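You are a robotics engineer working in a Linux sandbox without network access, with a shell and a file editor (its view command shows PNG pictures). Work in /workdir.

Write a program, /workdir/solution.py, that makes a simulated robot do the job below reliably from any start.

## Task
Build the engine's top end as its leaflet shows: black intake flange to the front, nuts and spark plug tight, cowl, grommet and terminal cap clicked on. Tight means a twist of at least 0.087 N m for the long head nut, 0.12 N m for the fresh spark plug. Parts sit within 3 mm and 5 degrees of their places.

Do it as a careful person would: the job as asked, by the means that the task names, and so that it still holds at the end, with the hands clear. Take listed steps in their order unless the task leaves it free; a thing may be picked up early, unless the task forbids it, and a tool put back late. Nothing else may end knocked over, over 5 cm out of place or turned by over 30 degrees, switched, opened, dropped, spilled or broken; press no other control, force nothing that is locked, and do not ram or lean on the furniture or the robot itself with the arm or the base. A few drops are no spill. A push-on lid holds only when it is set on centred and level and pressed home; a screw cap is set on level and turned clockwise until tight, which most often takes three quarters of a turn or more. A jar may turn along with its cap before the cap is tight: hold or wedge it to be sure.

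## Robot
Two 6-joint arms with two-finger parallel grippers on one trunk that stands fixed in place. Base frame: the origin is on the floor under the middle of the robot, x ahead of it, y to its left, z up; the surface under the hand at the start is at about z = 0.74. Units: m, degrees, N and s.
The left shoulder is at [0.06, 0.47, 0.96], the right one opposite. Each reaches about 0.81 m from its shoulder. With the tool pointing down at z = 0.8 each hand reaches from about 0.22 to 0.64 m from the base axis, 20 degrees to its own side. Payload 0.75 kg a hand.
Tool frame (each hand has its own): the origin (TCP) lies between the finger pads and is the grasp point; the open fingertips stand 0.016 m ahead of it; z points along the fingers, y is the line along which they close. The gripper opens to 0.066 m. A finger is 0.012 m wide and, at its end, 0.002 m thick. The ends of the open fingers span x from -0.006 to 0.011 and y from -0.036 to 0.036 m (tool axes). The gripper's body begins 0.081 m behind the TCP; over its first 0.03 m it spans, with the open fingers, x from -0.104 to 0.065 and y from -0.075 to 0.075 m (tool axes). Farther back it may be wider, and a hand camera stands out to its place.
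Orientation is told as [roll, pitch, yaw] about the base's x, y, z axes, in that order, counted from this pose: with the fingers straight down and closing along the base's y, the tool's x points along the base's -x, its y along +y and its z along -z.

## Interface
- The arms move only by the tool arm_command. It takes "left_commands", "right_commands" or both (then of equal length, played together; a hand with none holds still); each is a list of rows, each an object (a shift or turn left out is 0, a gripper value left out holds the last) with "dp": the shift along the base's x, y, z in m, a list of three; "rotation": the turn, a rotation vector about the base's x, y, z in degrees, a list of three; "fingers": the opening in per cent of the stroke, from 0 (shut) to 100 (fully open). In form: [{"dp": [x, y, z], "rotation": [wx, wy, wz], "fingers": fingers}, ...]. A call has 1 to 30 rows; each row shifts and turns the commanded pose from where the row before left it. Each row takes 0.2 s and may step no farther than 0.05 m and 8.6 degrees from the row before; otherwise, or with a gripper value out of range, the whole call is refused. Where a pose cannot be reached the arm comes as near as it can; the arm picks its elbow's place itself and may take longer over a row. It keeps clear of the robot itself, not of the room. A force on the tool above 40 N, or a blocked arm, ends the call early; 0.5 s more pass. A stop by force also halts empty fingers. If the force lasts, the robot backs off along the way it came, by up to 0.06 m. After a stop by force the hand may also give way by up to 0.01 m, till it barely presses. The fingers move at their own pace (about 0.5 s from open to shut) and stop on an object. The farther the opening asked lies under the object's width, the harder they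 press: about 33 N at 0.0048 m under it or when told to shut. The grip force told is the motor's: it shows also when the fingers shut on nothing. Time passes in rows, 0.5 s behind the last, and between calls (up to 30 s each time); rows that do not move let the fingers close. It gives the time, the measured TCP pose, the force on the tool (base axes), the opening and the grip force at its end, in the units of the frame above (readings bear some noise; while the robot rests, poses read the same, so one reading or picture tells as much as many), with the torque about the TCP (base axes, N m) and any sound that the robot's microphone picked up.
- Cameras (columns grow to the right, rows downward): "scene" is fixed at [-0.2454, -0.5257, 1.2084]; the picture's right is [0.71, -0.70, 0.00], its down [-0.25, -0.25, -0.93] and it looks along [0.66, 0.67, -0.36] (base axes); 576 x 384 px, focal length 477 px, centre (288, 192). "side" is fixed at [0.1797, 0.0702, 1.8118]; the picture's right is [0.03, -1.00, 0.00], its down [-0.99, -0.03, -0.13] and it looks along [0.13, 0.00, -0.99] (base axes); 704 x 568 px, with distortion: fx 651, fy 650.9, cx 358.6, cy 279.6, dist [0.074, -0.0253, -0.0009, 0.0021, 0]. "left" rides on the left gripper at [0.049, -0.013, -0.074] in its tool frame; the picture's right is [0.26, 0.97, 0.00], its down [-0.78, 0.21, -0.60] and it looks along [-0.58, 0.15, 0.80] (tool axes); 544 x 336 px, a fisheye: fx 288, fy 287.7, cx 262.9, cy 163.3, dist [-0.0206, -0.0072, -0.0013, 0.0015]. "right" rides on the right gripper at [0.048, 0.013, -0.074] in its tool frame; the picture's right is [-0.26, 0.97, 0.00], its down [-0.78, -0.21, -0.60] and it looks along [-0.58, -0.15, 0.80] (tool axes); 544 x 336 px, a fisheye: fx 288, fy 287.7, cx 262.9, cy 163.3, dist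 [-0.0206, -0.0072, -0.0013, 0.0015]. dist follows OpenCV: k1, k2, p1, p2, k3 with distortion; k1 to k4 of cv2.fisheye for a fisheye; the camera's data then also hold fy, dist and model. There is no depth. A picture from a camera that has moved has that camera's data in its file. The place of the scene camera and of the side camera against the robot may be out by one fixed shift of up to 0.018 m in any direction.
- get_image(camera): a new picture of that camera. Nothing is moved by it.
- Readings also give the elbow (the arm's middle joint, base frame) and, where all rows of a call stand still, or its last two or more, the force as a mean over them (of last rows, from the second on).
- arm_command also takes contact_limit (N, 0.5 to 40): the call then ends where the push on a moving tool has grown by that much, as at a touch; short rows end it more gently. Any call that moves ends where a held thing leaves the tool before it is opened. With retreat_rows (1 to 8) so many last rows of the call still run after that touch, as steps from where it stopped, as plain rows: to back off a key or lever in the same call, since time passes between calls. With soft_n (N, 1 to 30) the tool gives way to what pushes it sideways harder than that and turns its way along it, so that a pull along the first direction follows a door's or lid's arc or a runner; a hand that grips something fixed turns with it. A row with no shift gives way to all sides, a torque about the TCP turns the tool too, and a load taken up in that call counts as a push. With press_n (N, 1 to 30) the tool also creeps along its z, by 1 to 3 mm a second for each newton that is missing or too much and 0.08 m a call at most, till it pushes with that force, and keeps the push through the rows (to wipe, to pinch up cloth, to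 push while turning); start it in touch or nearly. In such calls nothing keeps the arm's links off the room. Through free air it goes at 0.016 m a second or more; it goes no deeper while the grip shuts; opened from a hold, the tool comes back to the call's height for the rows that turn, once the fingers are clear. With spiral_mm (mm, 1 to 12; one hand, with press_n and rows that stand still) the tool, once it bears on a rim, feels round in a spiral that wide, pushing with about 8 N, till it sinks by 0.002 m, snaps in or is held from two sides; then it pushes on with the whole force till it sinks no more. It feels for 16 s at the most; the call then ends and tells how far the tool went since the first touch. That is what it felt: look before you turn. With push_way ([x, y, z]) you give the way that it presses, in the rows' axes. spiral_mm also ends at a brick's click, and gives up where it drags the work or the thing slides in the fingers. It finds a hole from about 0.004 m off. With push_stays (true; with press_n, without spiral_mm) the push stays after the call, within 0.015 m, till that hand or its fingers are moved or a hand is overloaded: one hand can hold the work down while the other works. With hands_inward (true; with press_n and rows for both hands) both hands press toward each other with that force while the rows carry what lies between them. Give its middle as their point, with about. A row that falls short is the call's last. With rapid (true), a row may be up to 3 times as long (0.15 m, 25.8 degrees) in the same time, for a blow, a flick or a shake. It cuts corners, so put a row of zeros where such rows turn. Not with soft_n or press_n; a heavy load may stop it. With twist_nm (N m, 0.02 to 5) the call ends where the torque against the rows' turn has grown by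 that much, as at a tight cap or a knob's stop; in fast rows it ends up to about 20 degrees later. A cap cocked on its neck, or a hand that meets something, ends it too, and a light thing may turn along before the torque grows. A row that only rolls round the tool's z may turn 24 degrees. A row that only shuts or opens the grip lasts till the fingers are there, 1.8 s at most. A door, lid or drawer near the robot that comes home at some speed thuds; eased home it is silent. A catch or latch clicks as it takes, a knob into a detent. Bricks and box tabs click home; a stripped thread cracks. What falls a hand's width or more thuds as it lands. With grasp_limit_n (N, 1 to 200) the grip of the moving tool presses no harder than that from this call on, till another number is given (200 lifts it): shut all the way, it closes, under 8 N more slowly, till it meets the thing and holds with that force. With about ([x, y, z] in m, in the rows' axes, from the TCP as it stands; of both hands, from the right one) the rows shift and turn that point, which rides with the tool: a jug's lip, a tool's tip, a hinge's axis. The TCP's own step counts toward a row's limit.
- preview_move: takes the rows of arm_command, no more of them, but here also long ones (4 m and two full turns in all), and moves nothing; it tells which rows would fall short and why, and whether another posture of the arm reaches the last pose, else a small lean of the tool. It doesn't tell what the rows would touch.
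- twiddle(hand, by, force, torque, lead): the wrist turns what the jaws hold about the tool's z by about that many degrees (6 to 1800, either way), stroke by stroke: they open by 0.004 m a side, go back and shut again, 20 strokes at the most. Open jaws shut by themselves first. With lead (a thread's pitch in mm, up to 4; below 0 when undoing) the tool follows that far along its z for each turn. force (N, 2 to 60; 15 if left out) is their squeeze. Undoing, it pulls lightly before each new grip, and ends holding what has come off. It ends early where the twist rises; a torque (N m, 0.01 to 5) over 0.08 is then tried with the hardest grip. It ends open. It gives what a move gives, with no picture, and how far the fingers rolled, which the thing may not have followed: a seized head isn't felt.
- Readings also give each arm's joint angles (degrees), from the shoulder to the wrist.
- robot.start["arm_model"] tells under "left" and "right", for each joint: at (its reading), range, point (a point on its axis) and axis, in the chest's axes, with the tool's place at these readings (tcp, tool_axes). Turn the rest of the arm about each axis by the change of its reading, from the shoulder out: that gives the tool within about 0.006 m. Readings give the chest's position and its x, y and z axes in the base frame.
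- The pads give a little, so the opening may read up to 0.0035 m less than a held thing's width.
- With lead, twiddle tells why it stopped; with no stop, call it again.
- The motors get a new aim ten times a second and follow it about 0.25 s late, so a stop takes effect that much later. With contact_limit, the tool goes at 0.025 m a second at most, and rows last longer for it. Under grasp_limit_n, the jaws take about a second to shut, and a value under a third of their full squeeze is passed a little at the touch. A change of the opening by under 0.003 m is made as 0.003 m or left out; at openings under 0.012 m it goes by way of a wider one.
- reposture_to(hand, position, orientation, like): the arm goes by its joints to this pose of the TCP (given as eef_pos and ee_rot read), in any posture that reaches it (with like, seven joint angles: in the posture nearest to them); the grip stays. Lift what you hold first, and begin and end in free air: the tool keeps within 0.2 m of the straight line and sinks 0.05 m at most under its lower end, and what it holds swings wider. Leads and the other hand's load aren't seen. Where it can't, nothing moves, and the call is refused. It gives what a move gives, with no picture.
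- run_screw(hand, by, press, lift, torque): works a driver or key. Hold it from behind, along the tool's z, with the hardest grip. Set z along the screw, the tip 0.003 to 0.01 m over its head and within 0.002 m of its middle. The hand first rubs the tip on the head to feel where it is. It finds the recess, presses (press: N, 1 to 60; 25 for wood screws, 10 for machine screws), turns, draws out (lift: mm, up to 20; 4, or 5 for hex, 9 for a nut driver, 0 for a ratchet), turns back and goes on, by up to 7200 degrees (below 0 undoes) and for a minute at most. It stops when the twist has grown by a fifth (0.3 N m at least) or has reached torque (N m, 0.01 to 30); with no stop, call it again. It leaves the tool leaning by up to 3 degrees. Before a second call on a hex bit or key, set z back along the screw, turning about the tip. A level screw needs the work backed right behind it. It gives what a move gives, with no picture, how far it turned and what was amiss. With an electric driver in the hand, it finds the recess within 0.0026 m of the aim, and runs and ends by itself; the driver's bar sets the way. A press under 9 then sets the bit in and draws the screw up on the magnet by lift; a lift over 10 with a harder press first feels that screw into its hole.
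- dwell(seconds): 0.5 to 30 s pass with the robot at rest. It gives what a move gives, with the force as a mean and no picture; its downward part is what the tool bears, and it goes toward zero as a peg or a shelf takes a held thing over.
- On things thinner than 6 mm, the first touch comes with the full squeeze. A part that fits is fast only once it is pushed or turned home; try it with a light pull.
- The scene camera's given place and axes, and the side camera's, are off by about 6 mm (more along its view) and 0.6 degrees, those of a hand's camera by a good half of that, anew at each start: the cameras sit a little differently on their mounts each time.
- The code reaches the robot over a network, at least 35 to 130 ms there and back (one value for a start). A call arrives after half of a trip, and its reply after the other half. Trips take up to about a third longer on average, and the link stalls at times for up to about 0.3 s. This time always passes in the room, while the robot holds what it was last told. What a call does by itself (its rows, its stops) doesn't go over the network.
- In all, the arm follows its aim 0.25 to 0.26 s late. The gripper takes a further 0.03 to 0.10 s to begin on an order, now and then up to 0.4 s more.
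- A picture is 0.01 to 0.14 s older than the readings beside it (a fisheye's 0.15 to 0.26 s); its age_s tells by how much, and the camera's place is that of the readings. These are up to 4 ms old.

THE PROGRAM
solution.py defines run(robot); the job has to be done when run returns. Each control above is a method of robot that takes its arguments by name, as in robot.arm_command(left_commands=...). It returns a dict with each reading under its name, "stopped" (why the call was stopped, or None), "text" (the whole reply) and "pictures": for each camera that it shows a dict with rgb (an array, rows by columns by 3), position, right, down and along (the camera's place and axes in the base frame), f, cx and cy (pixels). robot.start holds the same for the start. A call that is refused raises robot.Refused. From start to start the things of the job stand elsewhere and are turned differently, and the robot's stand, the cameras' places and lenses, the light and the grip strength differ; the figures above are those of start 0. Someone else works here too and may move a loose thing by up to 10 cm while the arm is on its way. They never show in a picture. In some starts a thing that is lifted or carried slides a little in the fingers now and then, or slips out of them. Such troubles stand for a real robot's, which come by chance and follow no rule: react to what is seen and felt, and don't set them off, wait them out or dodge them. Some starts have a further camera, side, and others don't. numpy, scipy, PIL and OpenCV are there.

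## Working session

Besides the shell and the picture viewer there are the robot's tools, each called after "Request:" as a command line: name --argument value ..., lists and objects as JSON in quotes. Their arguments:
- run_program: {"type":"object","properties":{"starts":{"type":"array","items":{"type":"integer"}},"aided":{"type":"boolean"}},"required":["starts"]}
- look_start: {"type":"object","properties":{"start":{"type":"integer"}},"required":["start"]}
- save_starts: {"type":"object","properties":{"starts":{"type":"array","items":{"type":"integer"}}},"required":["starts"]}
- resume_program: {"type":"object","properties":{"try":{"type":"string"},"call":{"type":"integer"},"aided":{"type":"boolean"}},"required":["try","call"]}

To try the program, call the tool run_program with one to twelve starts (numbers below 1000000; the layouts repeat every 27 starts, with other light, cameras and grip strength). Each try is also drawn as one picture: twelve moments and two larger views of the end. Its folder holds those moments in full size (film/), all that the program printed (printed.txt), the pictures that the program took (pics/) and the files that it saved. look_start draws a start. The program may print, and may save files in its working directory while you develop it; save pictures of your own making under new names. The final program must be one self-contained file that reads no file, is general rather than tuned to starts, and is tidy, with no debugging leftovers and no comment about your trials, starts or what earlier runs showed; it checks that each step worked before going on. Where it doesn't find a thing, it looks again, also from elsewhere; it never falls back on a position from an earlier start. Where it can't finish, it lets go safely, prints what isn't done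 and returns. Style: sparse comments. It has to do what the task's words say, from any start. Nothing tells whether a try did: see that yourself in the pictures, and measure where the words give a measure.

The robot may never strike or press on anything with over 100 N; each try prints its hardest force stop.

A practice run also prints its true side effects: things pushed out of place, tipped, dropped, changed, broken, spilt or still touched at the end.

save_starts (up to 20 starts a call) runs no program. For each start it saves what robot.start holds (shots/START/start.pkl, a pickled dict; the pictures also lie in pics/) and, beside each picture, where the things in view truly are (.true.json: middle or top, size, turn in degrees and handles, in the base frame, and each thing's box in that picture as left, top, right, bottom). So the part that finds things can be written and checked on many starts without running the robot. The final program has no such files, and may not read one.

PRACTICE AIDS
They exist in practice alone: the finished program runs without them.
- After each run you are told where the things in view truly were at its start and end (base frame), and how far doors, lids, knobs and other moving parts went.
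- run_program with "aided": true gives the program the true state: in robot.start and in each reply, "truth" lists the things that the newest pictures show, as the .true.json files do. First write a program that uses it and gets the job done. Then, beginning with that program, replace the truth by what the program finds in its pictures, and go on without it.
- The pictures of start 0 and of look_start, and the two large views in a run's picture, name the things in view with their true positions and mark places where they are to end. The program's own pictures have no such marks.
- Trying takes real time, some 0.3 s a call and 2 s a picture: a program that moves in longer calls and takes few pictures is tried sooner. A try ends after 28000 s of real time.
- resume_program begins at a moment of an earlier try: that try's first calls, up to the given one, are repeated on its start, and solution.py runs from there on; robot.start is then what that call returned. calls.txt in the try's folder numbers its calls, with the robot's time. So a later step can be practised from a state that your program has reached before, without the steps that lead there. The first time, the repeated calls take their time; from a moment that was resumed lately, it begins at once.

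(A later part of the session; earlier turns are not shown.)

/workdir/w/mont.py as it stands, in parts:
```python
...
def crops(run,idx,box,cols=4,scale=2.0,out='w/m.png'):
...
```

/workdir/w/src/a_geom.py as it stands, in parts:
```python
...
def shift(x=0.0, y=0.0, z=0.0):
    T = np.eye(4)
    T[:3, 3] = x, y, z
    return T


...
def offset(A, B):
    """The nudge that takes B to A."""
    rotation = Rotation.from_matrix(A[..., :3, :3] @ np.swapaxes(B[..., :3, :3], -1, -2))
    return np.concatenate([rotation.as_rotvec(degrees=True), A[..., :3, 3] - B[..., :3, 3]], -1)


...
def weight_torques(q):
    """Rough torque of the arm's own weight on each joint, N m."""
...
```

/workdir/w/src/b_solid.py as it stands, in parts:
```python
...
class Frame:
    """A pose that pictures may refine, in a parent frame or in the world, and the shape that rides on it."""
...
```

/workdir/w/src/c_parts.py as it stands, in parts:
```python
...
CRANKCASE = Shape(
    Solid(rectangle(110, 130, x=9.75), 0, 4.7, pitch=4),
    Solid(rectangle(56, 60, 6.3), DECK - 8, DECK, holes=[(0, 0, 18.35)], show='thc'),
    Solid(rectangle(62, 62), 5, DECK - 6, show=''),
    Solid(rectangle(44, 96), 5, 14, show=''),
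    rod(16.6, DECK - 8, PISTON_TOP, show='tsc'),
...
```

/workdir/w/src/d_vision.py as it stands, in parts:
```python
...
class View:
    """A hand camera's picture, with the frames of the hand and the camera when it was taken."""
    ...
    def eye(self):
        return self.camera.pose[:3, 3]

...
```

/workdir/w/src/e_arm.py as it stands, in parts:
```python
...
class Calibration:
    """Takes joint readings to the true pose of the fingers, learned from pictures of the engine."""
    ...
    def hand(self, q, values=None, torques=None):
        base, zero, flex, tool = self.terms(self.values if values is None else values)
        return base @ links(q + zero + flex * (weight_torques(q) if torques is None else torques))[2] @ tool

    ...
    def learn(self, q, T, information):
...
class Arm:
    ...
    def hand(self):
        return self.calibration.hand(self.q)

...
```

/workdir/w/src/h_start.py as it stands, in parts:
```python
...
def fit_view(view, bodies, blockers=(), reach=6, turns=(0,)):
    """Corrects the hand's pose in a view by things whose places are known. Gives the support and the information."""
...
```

View /workdir/w/m.png

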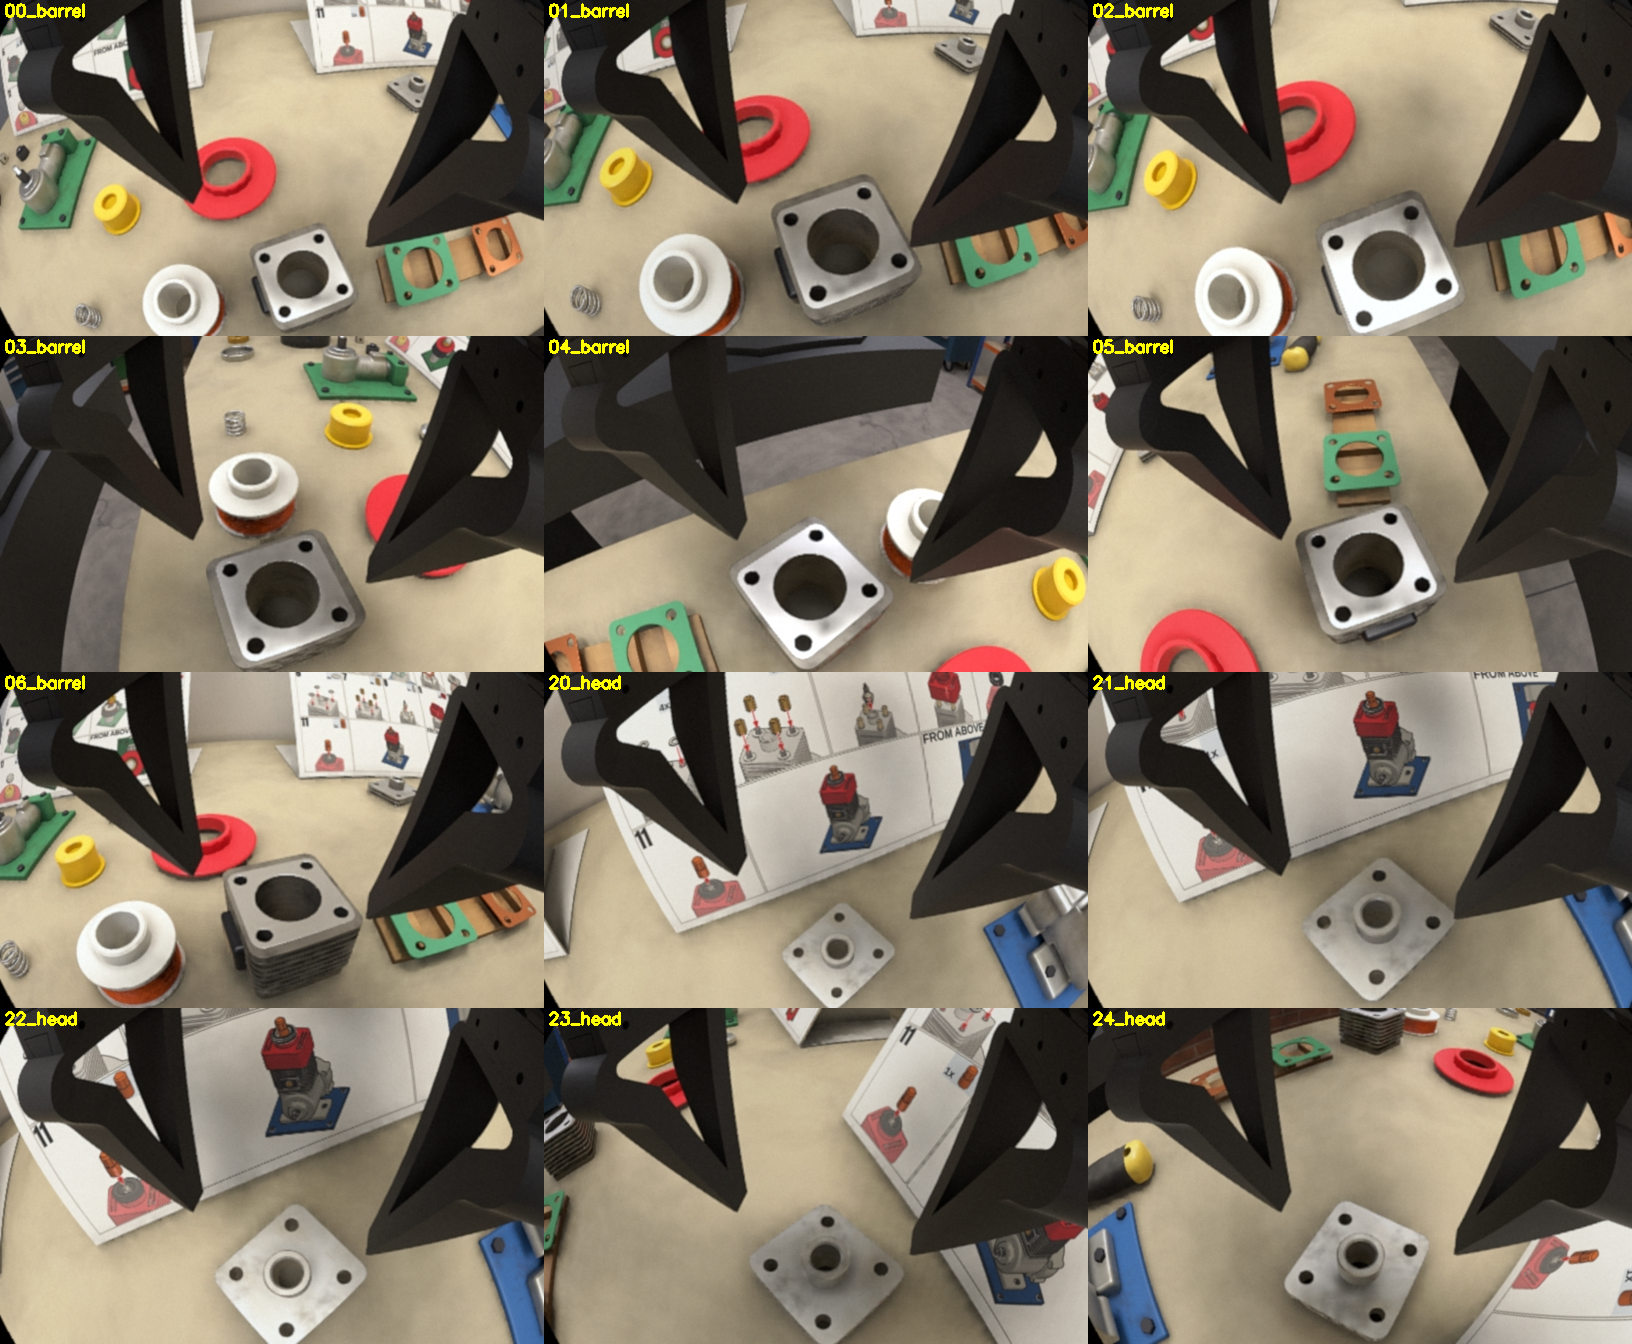

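View /workdir/w/m1.png

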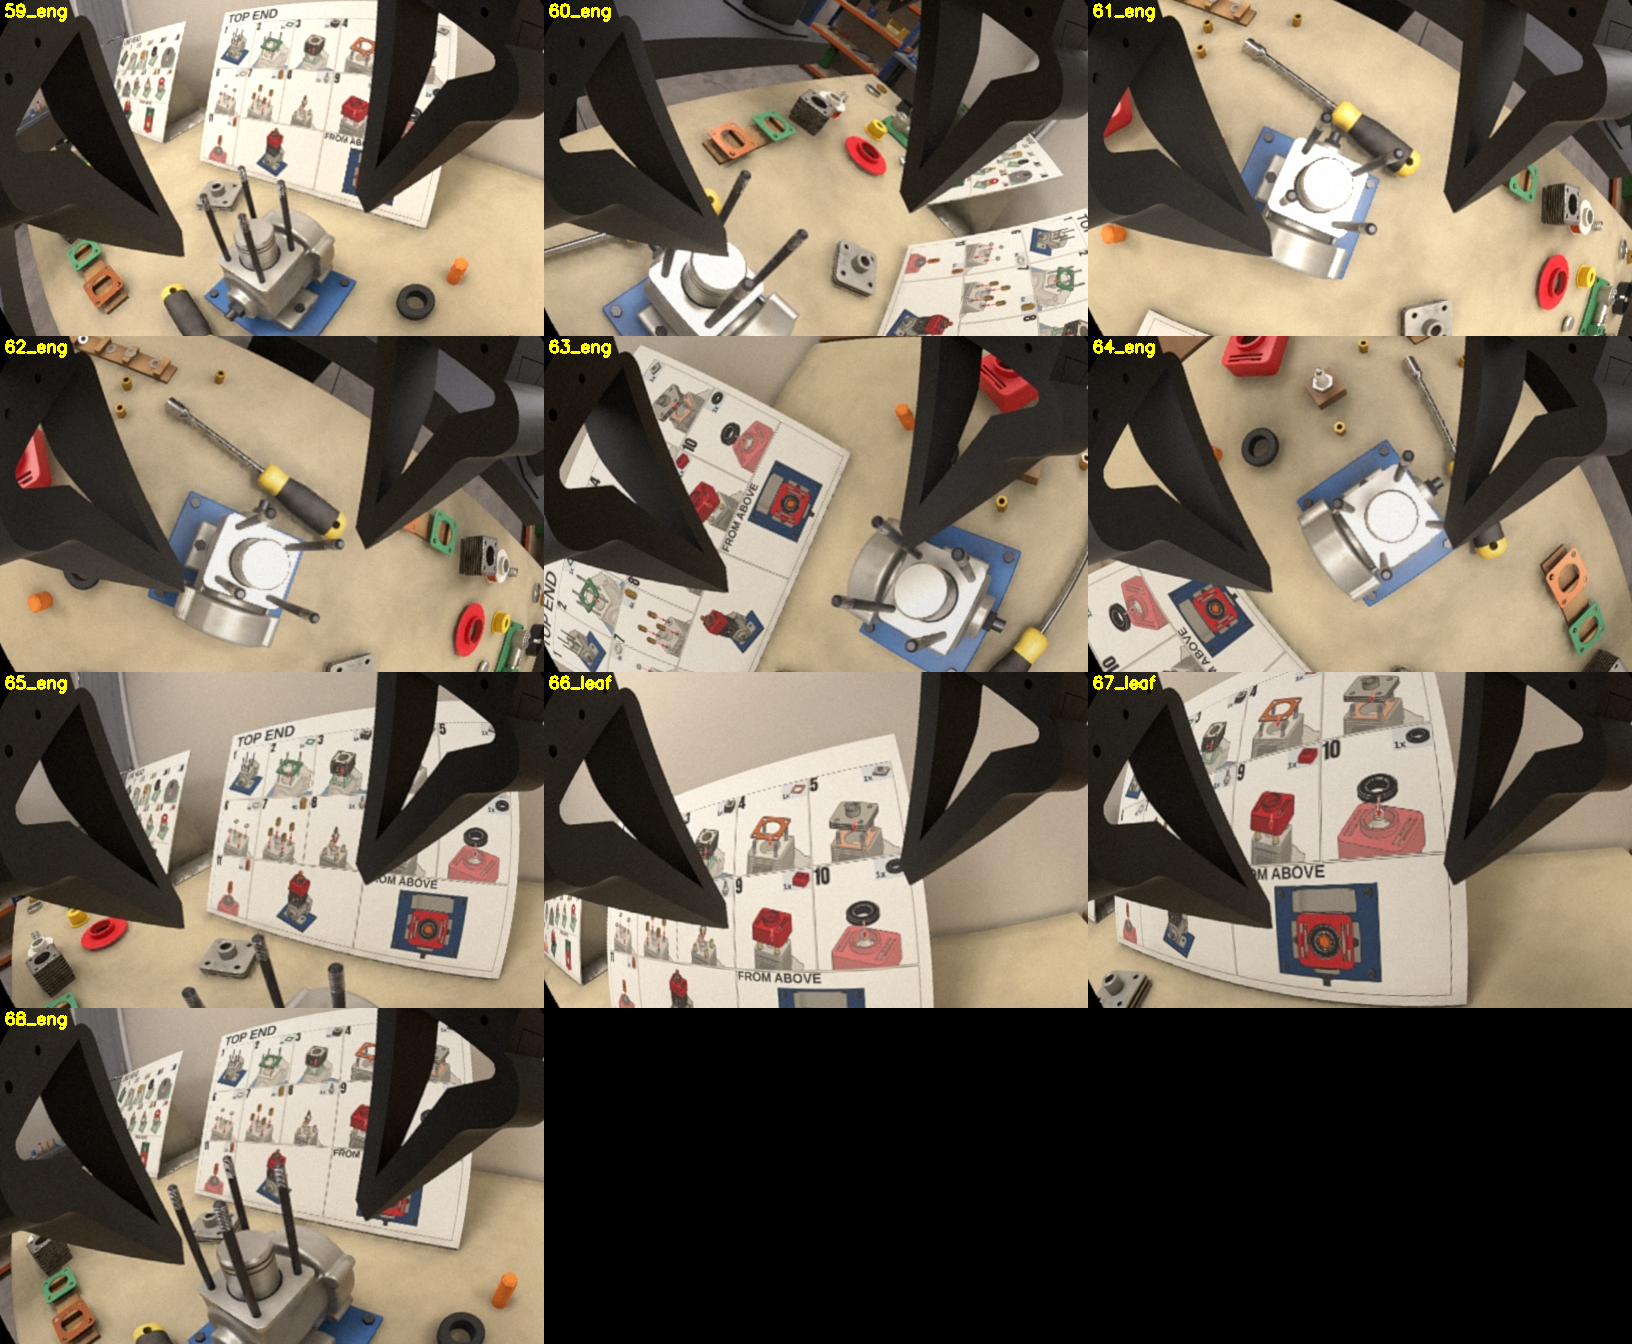

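```bash
cd /workdir; python -c "
import sys; sys.path.insert(0,'w')
from mont import *
crops(7,[8,9,12,14,18,19,27,28,29,30,31,25,26,33,34,36],(190,150,430,336),cols=4,scale=1.7,out='w/m.png')
crops(7,[37,38,40,41,42,43,44,45,46,47,49,50,51,53,55,58],(190,150,430,336),cols=4,scale=1.7,out='w/m1.png')
"
```

```text
(no output)
```

View /workdir/w/m.png

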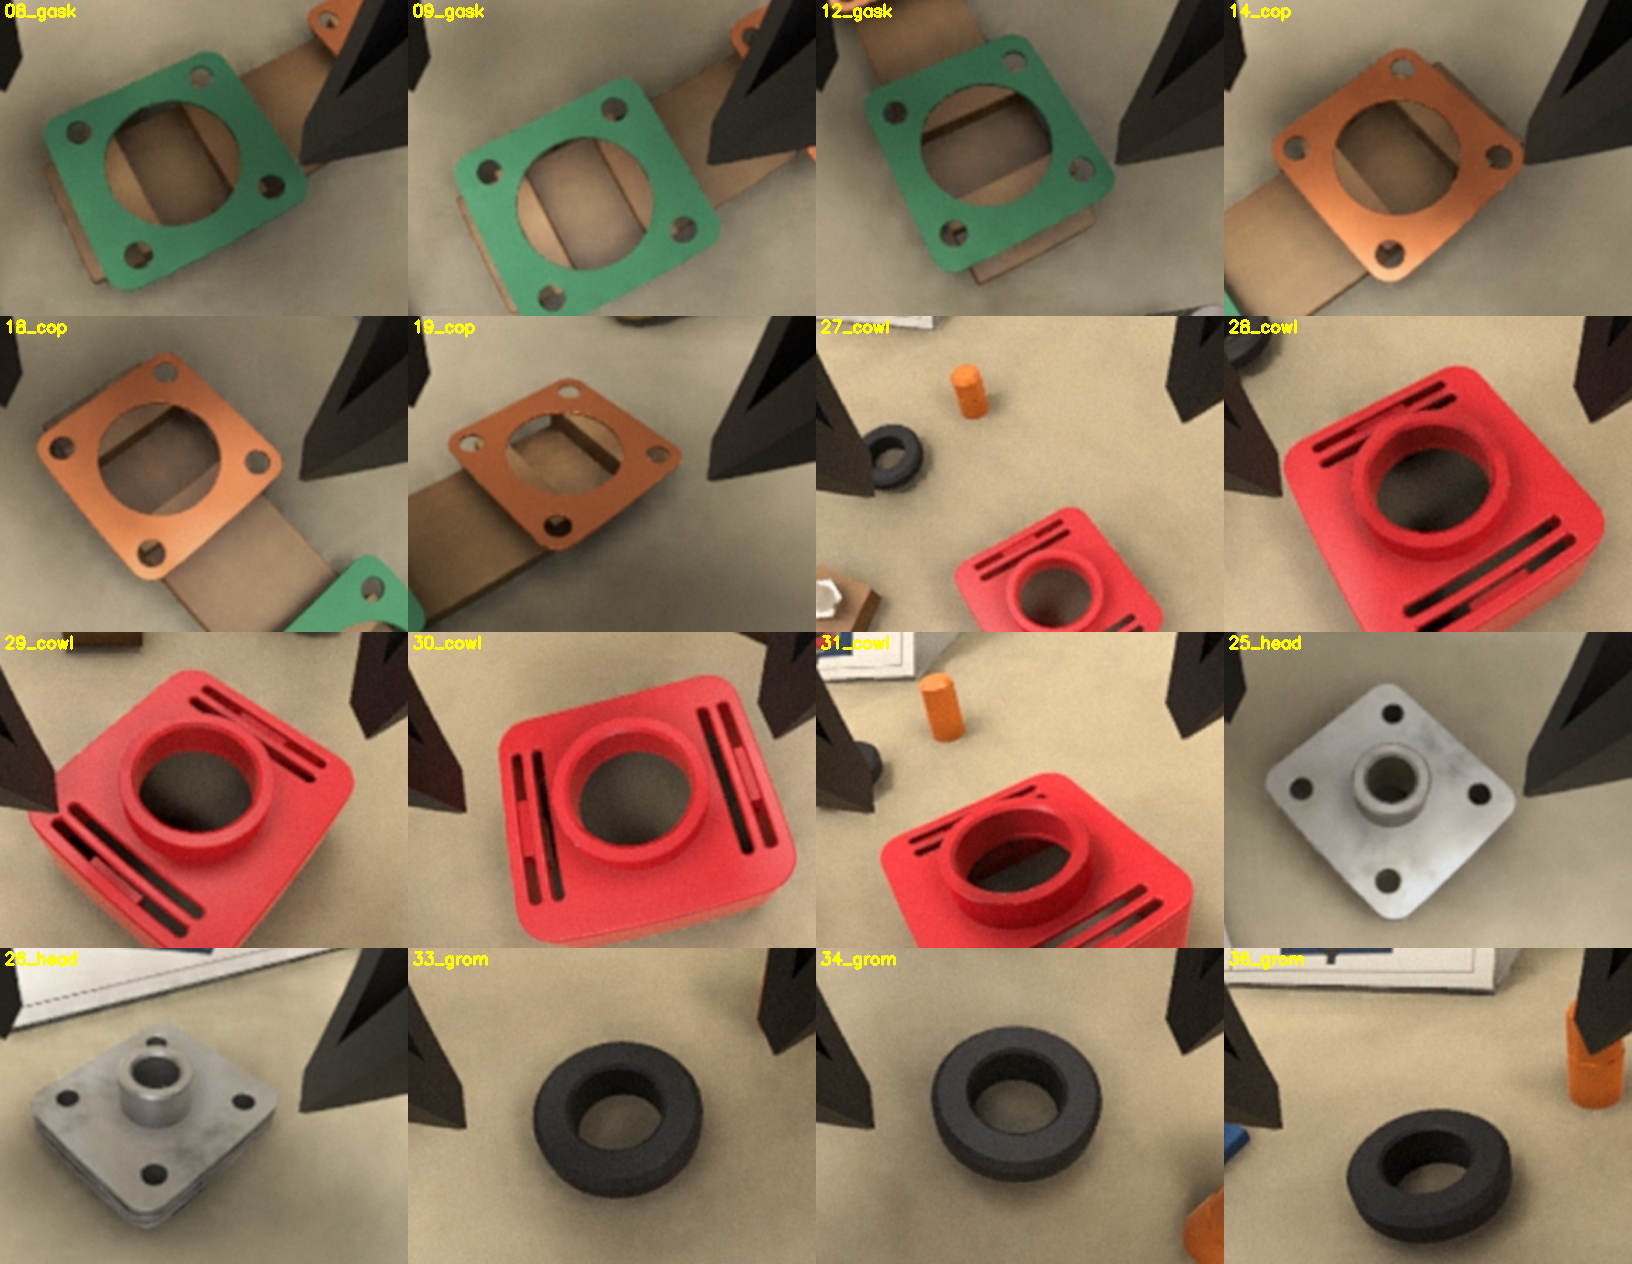

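View /workdir/w/m1.png

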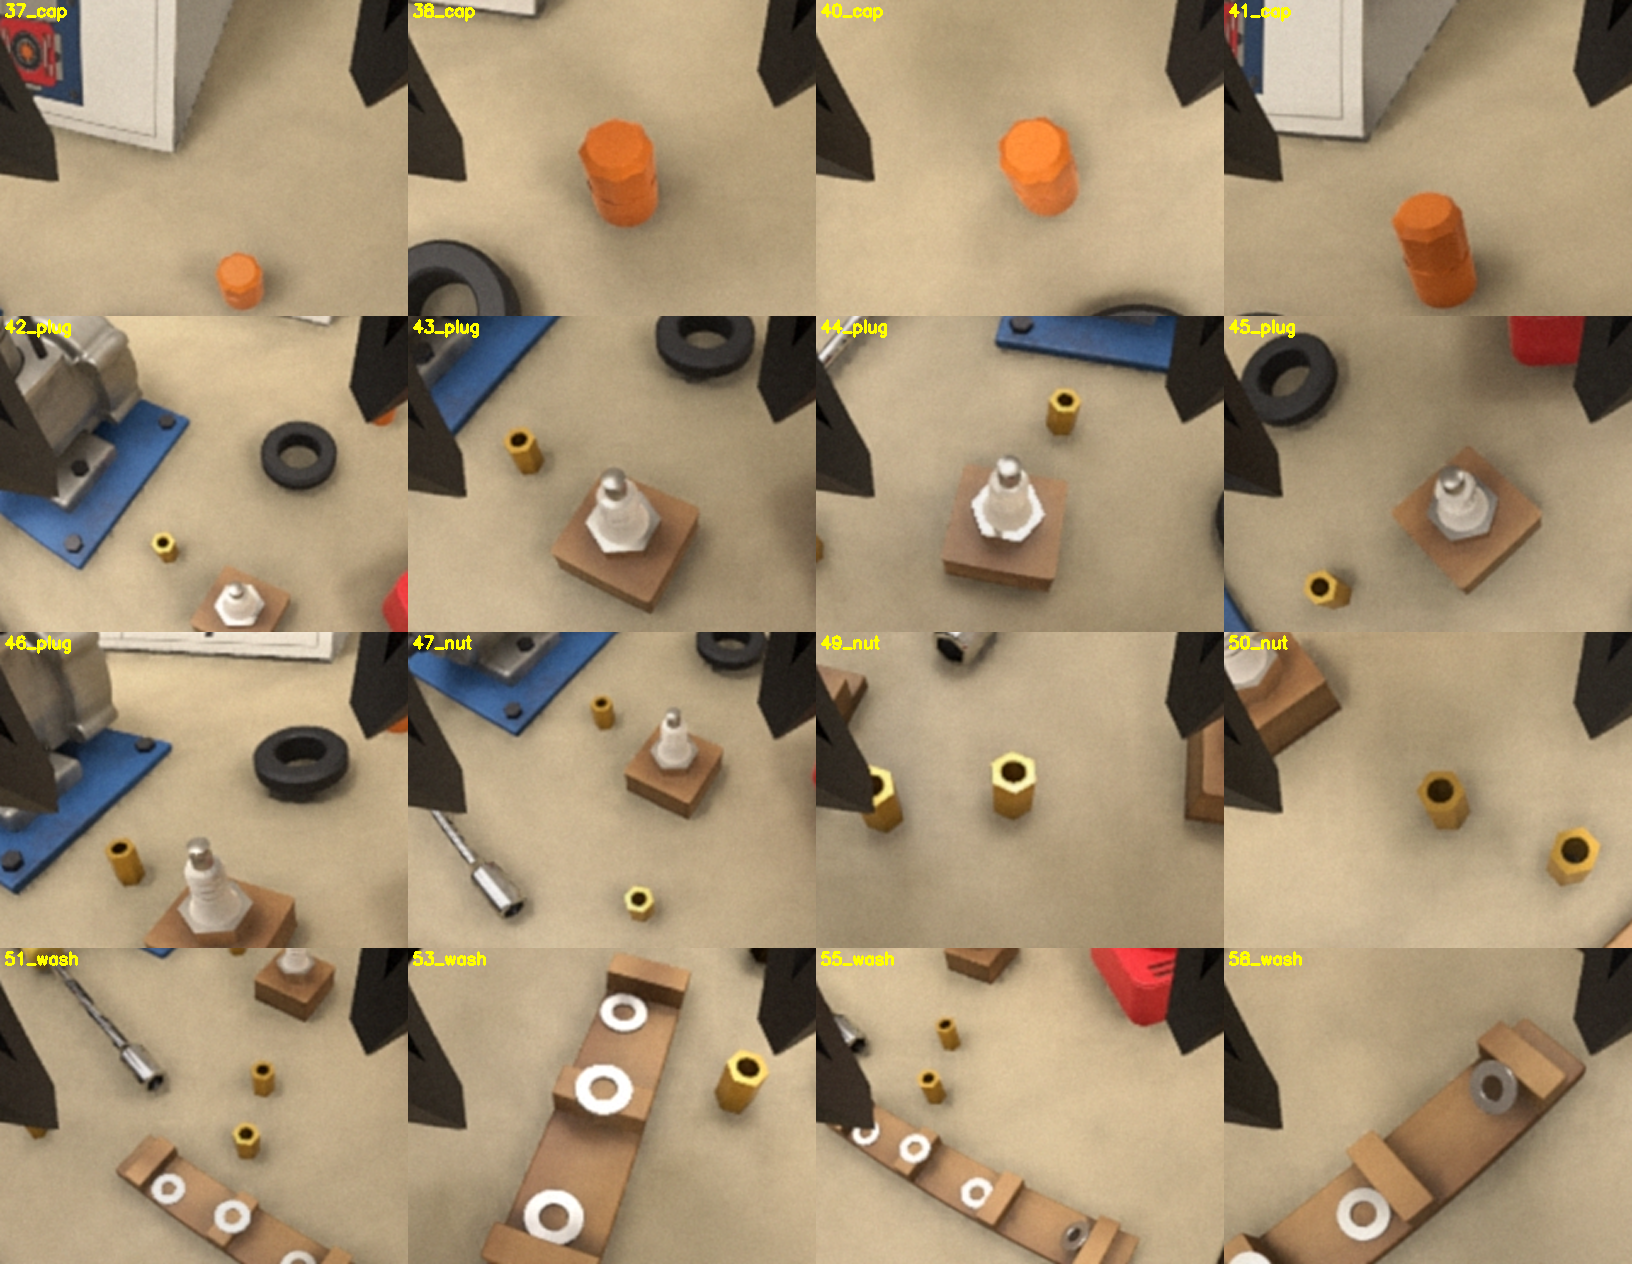

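```bash
cd /workdir; cat runs/011_start17/printed.txt; echo; cat runs/011_start0/printed.txt; ls runs/011_start17 | head -50 | tr '\n' ' '; cat w/g3.py | head -70
```

```text
[7|2] left True [-0.08  0.39 -0.02  1.65  1.16  3.17]
[9|3] fit 0.81 [ 1.48  1.44 -0.13 10.24 -8.17  1.22]
[9|3] True
[11|4] fit 0.85 [  0.42   0.3    0.48 -11.7   -9.83  -1.43]
[13|5] fit 0.85 [-0.1   0.14 -0.23  3.01  5.52 -3.31]
[15|6] fit 0.84 [ 0.32 -1.27  0.12  0.37  4.53 -4.86]
[17|7] fit 0.88 [-0.18 -0.72 -0.86  0.06  0.9   0.13]
[19|8] fit 0.89 [-1.16  0.75  1.72  2.74  1.89 -0.95]
[21|9] fit 0.85 [ 0.11 -0.09 -0.34  1.   -1.61  0.44]
[23|10] fit 0.74 [ 0.12 -0.16  0.38  3.15  0.94  0.09]
[25|11] fit 0.84 [ 0.03  0.6  -0.78  0.35  0.07 -0.51]
[27|12] fit 0.76 [ 0.36  0.49  0.1   2.34 -4.82 -0.22]
[29|13] fit 0.80 [-0.02 -0.32  1.31 -2.11 -0.33  0.31]
[31|14] fit 0.84 [-0.31  0.53 -0.62  1.91  2.84  0.12]
[31|14] True [  0.06   0.55  -0.25  11.   -19.86  -3.97  -0.    -1.44   0.07   0.17   2.29  -0.15  -0.     0.05   0.04  -0.17   0.06  -0.     0.02   0.12  -0.     0.05   0.39   1.08]
Traceback (most recent call last):
  File "solution.py", line 819, in run
    arm.steer(shift(z=60)@arm.hand); arm.follow(arm.arc(park(arm))); DEV['v']=1
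    ~~~~~~~~~^^^^^^^^^^^^^^^^^^^^^^
  File "solution.py", line 606, in steer
    raise Trouble(f'the {self.side} arm cannot reach that far')
<run_path>.Trouble: the left arm cannot reach that far

[7|2] left True [ 0.06  0.21 -0.26  2.25 -0.22 -1.71]
[9|3] fit 0.80 [  3.32  -2.45  -3.26 -13.47 -11.77  -1.68]
[9|3] True
[11|4] fit 0.86 [ 0.45 -0.5   0.12 -4.93 -5.11  0.03]
[13|5] fit 0.89 [-0.31 -0.4  -0.13 -1.44  0.15 -2.24]
[15|6] fit 0.82 [-0.06 -0.36  0.23  3.25  1.71 -0.05]
[17|7] fit 0.83 [-0.26 -0.68 -0.4  -0.47  0.44  0.04]
[19|8] fit 0.80 [-0.41  0.38  0.08 -0.43  0.41 -1.09]
[21|9] fit 0.86 [ 0.22 -0.19 -0.01 -1.01  0.83  0.9 ]
[23|10] fit 0.78 [ 0.18 -0.34  0.65  0.67  1.19  0.29]
[25|11] fit 0.83 [-0.08  0.44 -0.37 -0.91  0.18 -0.13]
[27|12] fit 0.72 [ 0.26  0.14 -0.03  1.32 -0.09 -0.58]
[29|13] fit 0.83 [ 0.08 -0.02  0.49 -0.71 -1.1   0.72]
[31|14] fit 0.86 [-0.02  0.18 -0.14  0.76  0.68  0.27]
[31|14] True [  0.5    0.37  -0.88 -21.21 -20.01  -1.21  -0.     0.4   -1.04   3.9    1.37   3.13   0.    -0.04   0.03  -0.35   0.23  -0.    -0.01   0.04   0.03   0.22   0.68   0.73]
[96|35] right True [-0.24 -0.46 -0.16 -1.89 -4.17  1.95]
[98|36] fit 0.85 [ 0.78  2.82  0.84 18.96 -5.37 -2.11]
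[98|36] True
[100|37] fit 0.88 [-0.36 -0.12 -0.32 -0.99  0.35  0.75]
[102|38] fit 0.86 [ 0.24 -0.19  0.15  0.76 -0.8  -0.4 ]
[104|39] fit 0.87 [ 0.12 -0.11  0.34  0.07 -0.18  0.59]
[106|40] fit 0.89 [ 0.17  0.07 -0.2   0.82 -0.45 -0.82]
[108|41] fit 0.88 [ 0.13 -0.59  0.3  -1.16  0.29  0.14]
[110|42] fit 0.85 [-0.06  0.13 -0.38 -0.17 -0.11  0.11]
[112|43] fit 0.87 [-0.08 -0.05  0.08  0.33  0.73  0.08]
[114|44] fit 0.87 [-0.05  0.03 -0.11  0.47 -0.27  0.43]
[116|45] fit 0.81 [-0.   -0.07 -0.02  0.54  1.62  0.25]
[118|46] fit 0.84 [-0.08  0.07  0.15 -0.71 -0.34  0.16]
[120|47] fit 0.86 [-0.17  0.1  -0.29  0.04  0.1   0.83]
[120|47] True [-0.14  0.07 -0.81 20.93 -5.45 -1.03 -0.    0.47 -0.69  2.82  0.83 -1.07 -0.   -0.03  0.   -0.11  0.39  0.    0.09  0.13 -0.01  0.43 -0.24  0.37]
[180|66] time 114.01725006103516
calls.txt film film.png left.pkl pics printed.txt solution.py v0000.pkl v0000.png v0001.pkl v0001.png v0002.pkl v0002.png v0003.pkl v0003.png v0004.pkl v0004.png v0005.pkl v0005.png v0006.pkl v0006.png v0007.pkl v0007.png v0008.pkl v0008.png v0009.pkl v0009.png v0010.pkl v0010.png v0011.pkl v0011.png v0012.pkl v0012.png v0013.pkl v0013.png v0014.pkl v0014.png v0015.pkl v0015.png v0016.pkl v0016.png v0017.pkl v0017.png v0018.pkl v0018.png v0019.pkl v0019.png v0020.pkl v0020.png v0021.pkl exec(open('/workdir/w/dev.py').read())
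D=pickle.load(open('/workdir/w/cal2.pkl','rb'))
SH={'left':shift(60,470,960),'right':shift(60,-470,960)}
Calibration.SPREAD[18:]*=3
for (st,h),L in D.items():
    c=Calibration(L[0][2]@SH[h]); Q=[joints_for(inverse(SH[h])@l[0]) for l in L]; t=time.time(); pre=[]
    for k in np.random.RandomState(0).permutation(len(L)):
        q,l=Q[k],L[k]; pre.append(offset(l[1],c.hand(q))); c.learn(q,l[1],l[3])
    r=np.array([offset(l[1],c.hand(q)) for q,l in zip(Q,L)]); pre=np.array(pre)
    print(st,h,len(L),'res',r.std(0),'pred after 10',pre[10:].std(0),'%.1fs'%(time.time()-t)); print('   ',c.values[:6],c.values[6:12],c.values[12:18],c.values[18:])
```

```bash
cd /workdir; cat >> w/dev.py <<'EOF'
def nv(run,start,i):
    d='/workdir/runs/%03d_start%d/v%04d'%(run,start,i); r=pickle.load(open(d+'.pkl','rb')); p=dict(r['pic']); p['rgb']=cv2.imread(d+'.png')[:,:,::-1]
    v=View(p,r['hand'],r['mount'],r['gap']); v.r=r; v.q=r['q']; v.side=r['side']; v.n=i; return v
EOF
cat > w/h1.py <<'EOF'
exec(open('/workdir/w/dev.py').read())
eng=Frame(np.eye(4),CRANKCASE)
for st,side,idx in ((17,'left',range(3,14)),(0,'left',range(3,14)),(0,'right',range(36,47))):
    L=[]
    for i in idx:
        v=nv(11,st,i); s,H=fit_view(v,[eng],reach=40,turns=np.arange(-6,7,3)); L.append((v.q,v.hand.local,H))
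    c=Calibration(shift(-440-(150 if st else 0),-30,-740)@shift(60,470 if side=='left' else -470,960))
    for l in L: c.learn(*l)
    for k in range(3): c.sights.pop(); c.learn(*L[-1])
    print(st,side,c.values)
    for q,T,H in L:
        d=offset(T,c.hand(q)); print(q, weight_torques(q)[1:5], '|', d, '| sd',np.sqrt(np.diag(np.linalg.inv(H))))
EOF
python w/h1.py
```

```text
17 left [ 0.1   0.62  0.36  2.85 -1.85 -0.03  0.   -0.15 -0.49 -0.04  2.13  0.52  0.   -0.02  0.01 -0.25  0.31 -0.    0.11  0.17  0.01  0.05  0.55  1.2 ]
[-37.79  35.42  47.87  -6.89  77.34   5.79] [8.23 3.73 0.1  0.33] | [ 0.25  0.22  0.55 -6.31 -4.09  1.41] | sd [0.06 0.08 0.08 0.37 0.31 0.28]
[-45.5   40.93  45.76   6.44  71.28 -32.6 ] [ 8.66  3.78 -0.12  0.36] | [ 0.08  0.08 -0.61 -0.07  2.21  1.35] | sd [0.04 0.09 0.07 0.3  0.16 0.23]
[-31.8   46.28  35.18 -13.94  82.19  31.94] [8.88 3.67 0.23 0.28] | [ 0.17 -0.27  0.76 -0.63 -2.48 -0.65] | sd [0.08 0.06 0.08 0.22 0.3  0.22]
[-30.88  44.69  42.91 -22.68  71.01 -40.82] [8.88 3.76 0.24 0.32] | [ 0.18 -0.05 -0.08 -0.05  0.04 -0.14] | sd [0.05 0.06 0.07 0.2  0.17 0.2 ]
[-46.23  44.29  41.84  13.45  74.06  50.55] [ 8.83  3.73 -0.12  0.31] | [-1.    0.32  1.23  1.19  1.92 -0.21] | sd [0.07 0.07 0.08 0.21 0.23 0.21]
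[-41.59  30.08  74.55  -0.95  40.6  -34.36] [ 7.9   3.82 -0.03  0.51] | [ 0.05 -0.17 -0.21 -0.47  0.19  0.21] | sd [0.05 0.09 0.08 0.27 0.16 0.18]
[-30.53  33.25  69.93 -22.48  49.73  65.57] [8.07 3.74 0.28 0.35] | [-0.05  0.03  0.05  0.64  0.08 -0.49] | sd [0.15 0.07 0.1  0.22 0.36 0.27]
[-50.29  47.27  38.47  16.02  73.59 -52.09] [ 9.01  3.74 -0.27  0.32] | [-0.03  0.24 -0.55  0.69  0.54 -0.12] | sd [0.04 0.08 0.08 0.26 0.14 0.21]
[-36.31  12.62  99.01 -15.98  30.17  19.1 ] [6.24 3.74 0.11 0.53] | [ 0.06  0.28 -0.02  1.41 -2.8   0.01] | sd [0.09 0.11 0.11 0.45 0.43 0.35]
[-25.82  44.52  47.1  -27.89  72.3   57.16] [8.79 3.69 0.41 0.23] | [ 0.18 -0.18  1.21 -1.92 -1.    0.09] | sd [0.11 0.06 0.09 0.21 0.34 0.23]
[-37.51  40.3   53.64  -8.21  61.63   8.93] [8.65 3.81 0.11 0.4 ] | [-0.25  0.42 -0.53  1.75  2.57  0.11] | sd [0.06 0.07 0.07 0.19 0.18 0.16]
0 left [ 0.48  0.15 -0.74 -2.08 -3.34 -0.22 -0.    0.91 -1.29  3.73  1.27  3.3  -0.   -0.05  0.05 -0.13  0.38 -0.    0.07  0.05  0.03  0.36  0.64  0.65]
[-44.66  11.24  85.83 -12.18  63.92   7.47] [6.09 3.73 0.15 0.32] | [ 0.25  0.2   0.18 -1.33 -1.36  0.41] | sd [0.08 0.08 0.09 0.35 0.36 0.3 ]
[-49.83  28.25  62.81  -5.48  76.99 -30.05] [7.58 3.65 0.04 0.23] | [-0.1  -0.23 -0.08 -0.16  0.43 -0.41] | sd [0.04 0.07 0.07 0.24 0.14 0.23]
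[-38.71  30.34  60.64 -17.83  81.91  41.57] [7.68 3.58 0.29 0.15] | [ 0.2   0.07  0.18  0.82 -0.1  -0.27] | sd [0.09 0.06 0.08 0.19 0.32 0.25]
[-38.23  33.54  58.92 -24.22  77.89 -45.69] [7.96 3.61 0.27 0.17] | [ 0.09 -0.19 -0.45 -0.1  -0.51 -0.4 ] | sd [0.05 0.05 0.07 0.15 0.14 0.24]
[-54.09  44.9   36.61   6.82  96.89  54.13] [ 8.58  3.45 -0.04  0.07] | [-0.25  0.17  0.38  0.24  0.57 -0.31] | sd [0.06 0.05 0.07 0.15 0.16 0.25]
[-49.37  10.21 105.85  -6.56  29.21 -34.56] [ 5.84  3.58 -0.    0.51] | [ 0.08 -0.17 -0.11 -0.12 -0.11  0.31] | sd [0.06 0.09 0.08 0.27 0.18 0.19]
[-38.34  17.25  92.77 -24.38  49.25  64.61] [6.5  3.56 0.29 0.27] | [-0.09 -0.14  0.21 -0.27  0.18  0.22] | sd [0.14 0.07 0.1  0.18 0.34 0.24]
[-54.94  26.71  76.71   7.05  58.65 -53.88] [ 7.42  3.62 -0.14  0.29] | [ 0.    0.29 -0.22 -0.09  0.33  0.15] | sd [0.03 0.08 0.07 0.18 0.09 0.15]
[-41.35  -5.49 122.89 -29.31  26.49  28.07] [4.21 3.59 0.16 0.44] | [ 0.06  0.04 -0.15  0.84 -0.26 -0.4 ] | sd [0.11 0.1  0.11 0.44 0.51 0.35]
[-37.22  37.07  59.02 -23.53  78.77  60.23] [8.13 3.52 0.37 0.09] | [ 0.14 -0.02  0.45 -0.8  -1.1   0.44] | sd [0.16 0.06 0.09 0.14 0.32 0.18]
[-44.07  18.22  90.92 -15.84  47.36  12.38] [6.67 3.63 0.15 0.37] | [-0.04  0.14 -0.14  0.7   0.66  0.26] | sd [0.07 0.06 0.07 0.17 0.19 0.16]
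0 right [-0.15  0.01 -0.91  0.63 -3.99 -0.65 -0.    0.61 -0.83  2.88  0.81 -1.17  0.   -0.03  0.02 -0.11  0.5  -0.    0.06  0.13 -0.01  0.56 -0.28  0.37]
[51.74 19.92 72.81  2.68 67.11 -4.76] [ 6.96  3.76 -0.04  0.35] | [-0.16  0.18 -0.24 -0.57  0.01  0.34] | sd [0.08 0.07 0.09 0.32 0.37 0.31]
[ 45.42  39.77  44.25  10.75  85.51 -39.46] [ 8.41  3.6  -0.19  0.2 ] | [ 0.02  0.   -0.04  0.31  0.15 -0.4 ] | sd [0.13 0.06 0.09 0.2  0.39 0.28]
[58.43 34.72 52.85 -7.09 76.62 33.21] [8.14 3.7  0.14 0.28] | [ 0.04  0.04  0.29  0.33 -0.45  0.43] | sd [0.05 0.09 0.08 0.28 0.17 0.25]
[ 58.47  43.81  39.03 -12.67  86.33 -63.48] [8.64 3.58 0.11 0.18] | [ 0.19 -0.05 -0.02  0.13 -0.19 -0.81] | sd [0.08 0.05 0.08 0.15 0.22 0.24]
[45.56 38.01 51.81 15.64 75.32 46.32] [ 8.36  3.68 -0.16  0.25] | [ 0.03 -0.33  0.27 -0.43  0.31 -0.1 ] | sd [0.05 0.05 0.07 0.17 0.17 0.21]
[ 47.    22.77  84.72  13.42  46.39 -54.82] [ 7.12  3.67 -0.18  0.38] | [-0.01  0.13 -0.23 -0.52 -0.17 -0.2 ] | sd [0.12 0.07 0.09 0.17 0.31 0.22]
[ 58.77  20.4   89.58 -12.67  37.78  51.89] [6.93 3.69 0.15 0.45] | [-0.01 -0.    0.13  0.32 -0.03 -0.06] | sd [0.06 0.09 0.09 0.27 0.18 0.19]
[ 44.    50.28  34.45  16.06  87.   -55.36] [ 8.99  3.56 -0.28  0.15] | [-0.05  0.05 -0.1   0.35  0.01  0.24] | sd [0.15 0.07 0.08 0.13 0.3  0.19]
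[ 50.35   1.97 113.98  13.73  24.71 -18.68] [ 5.06  3.65 -0.08  0.55] | [ 0.03 -0.04  0.02  0.43  1.13 -0.27] | sd [0.11 0.09 0.11 0.41 0.46 0.35]
[ 61.44  39.76  53.97 -16.06  69.96  53.38] [8.49 3.69 0.26 0.26] | [-0.06  0.03  0.14 -0.39 -0.33  0.22] | sd [0.04 0.09 0.07 0.2  0.09 0.18]
[51.6  26.76 77.15  4.27 51.24 -7.03] [ 7.53  3.73 -0.05  0.4 ] | [-0.15  0.08 -0.25  0.07  0.1   0.73] | sd [0.07 0.06 0.07 0.17 0.21 0.16]
```

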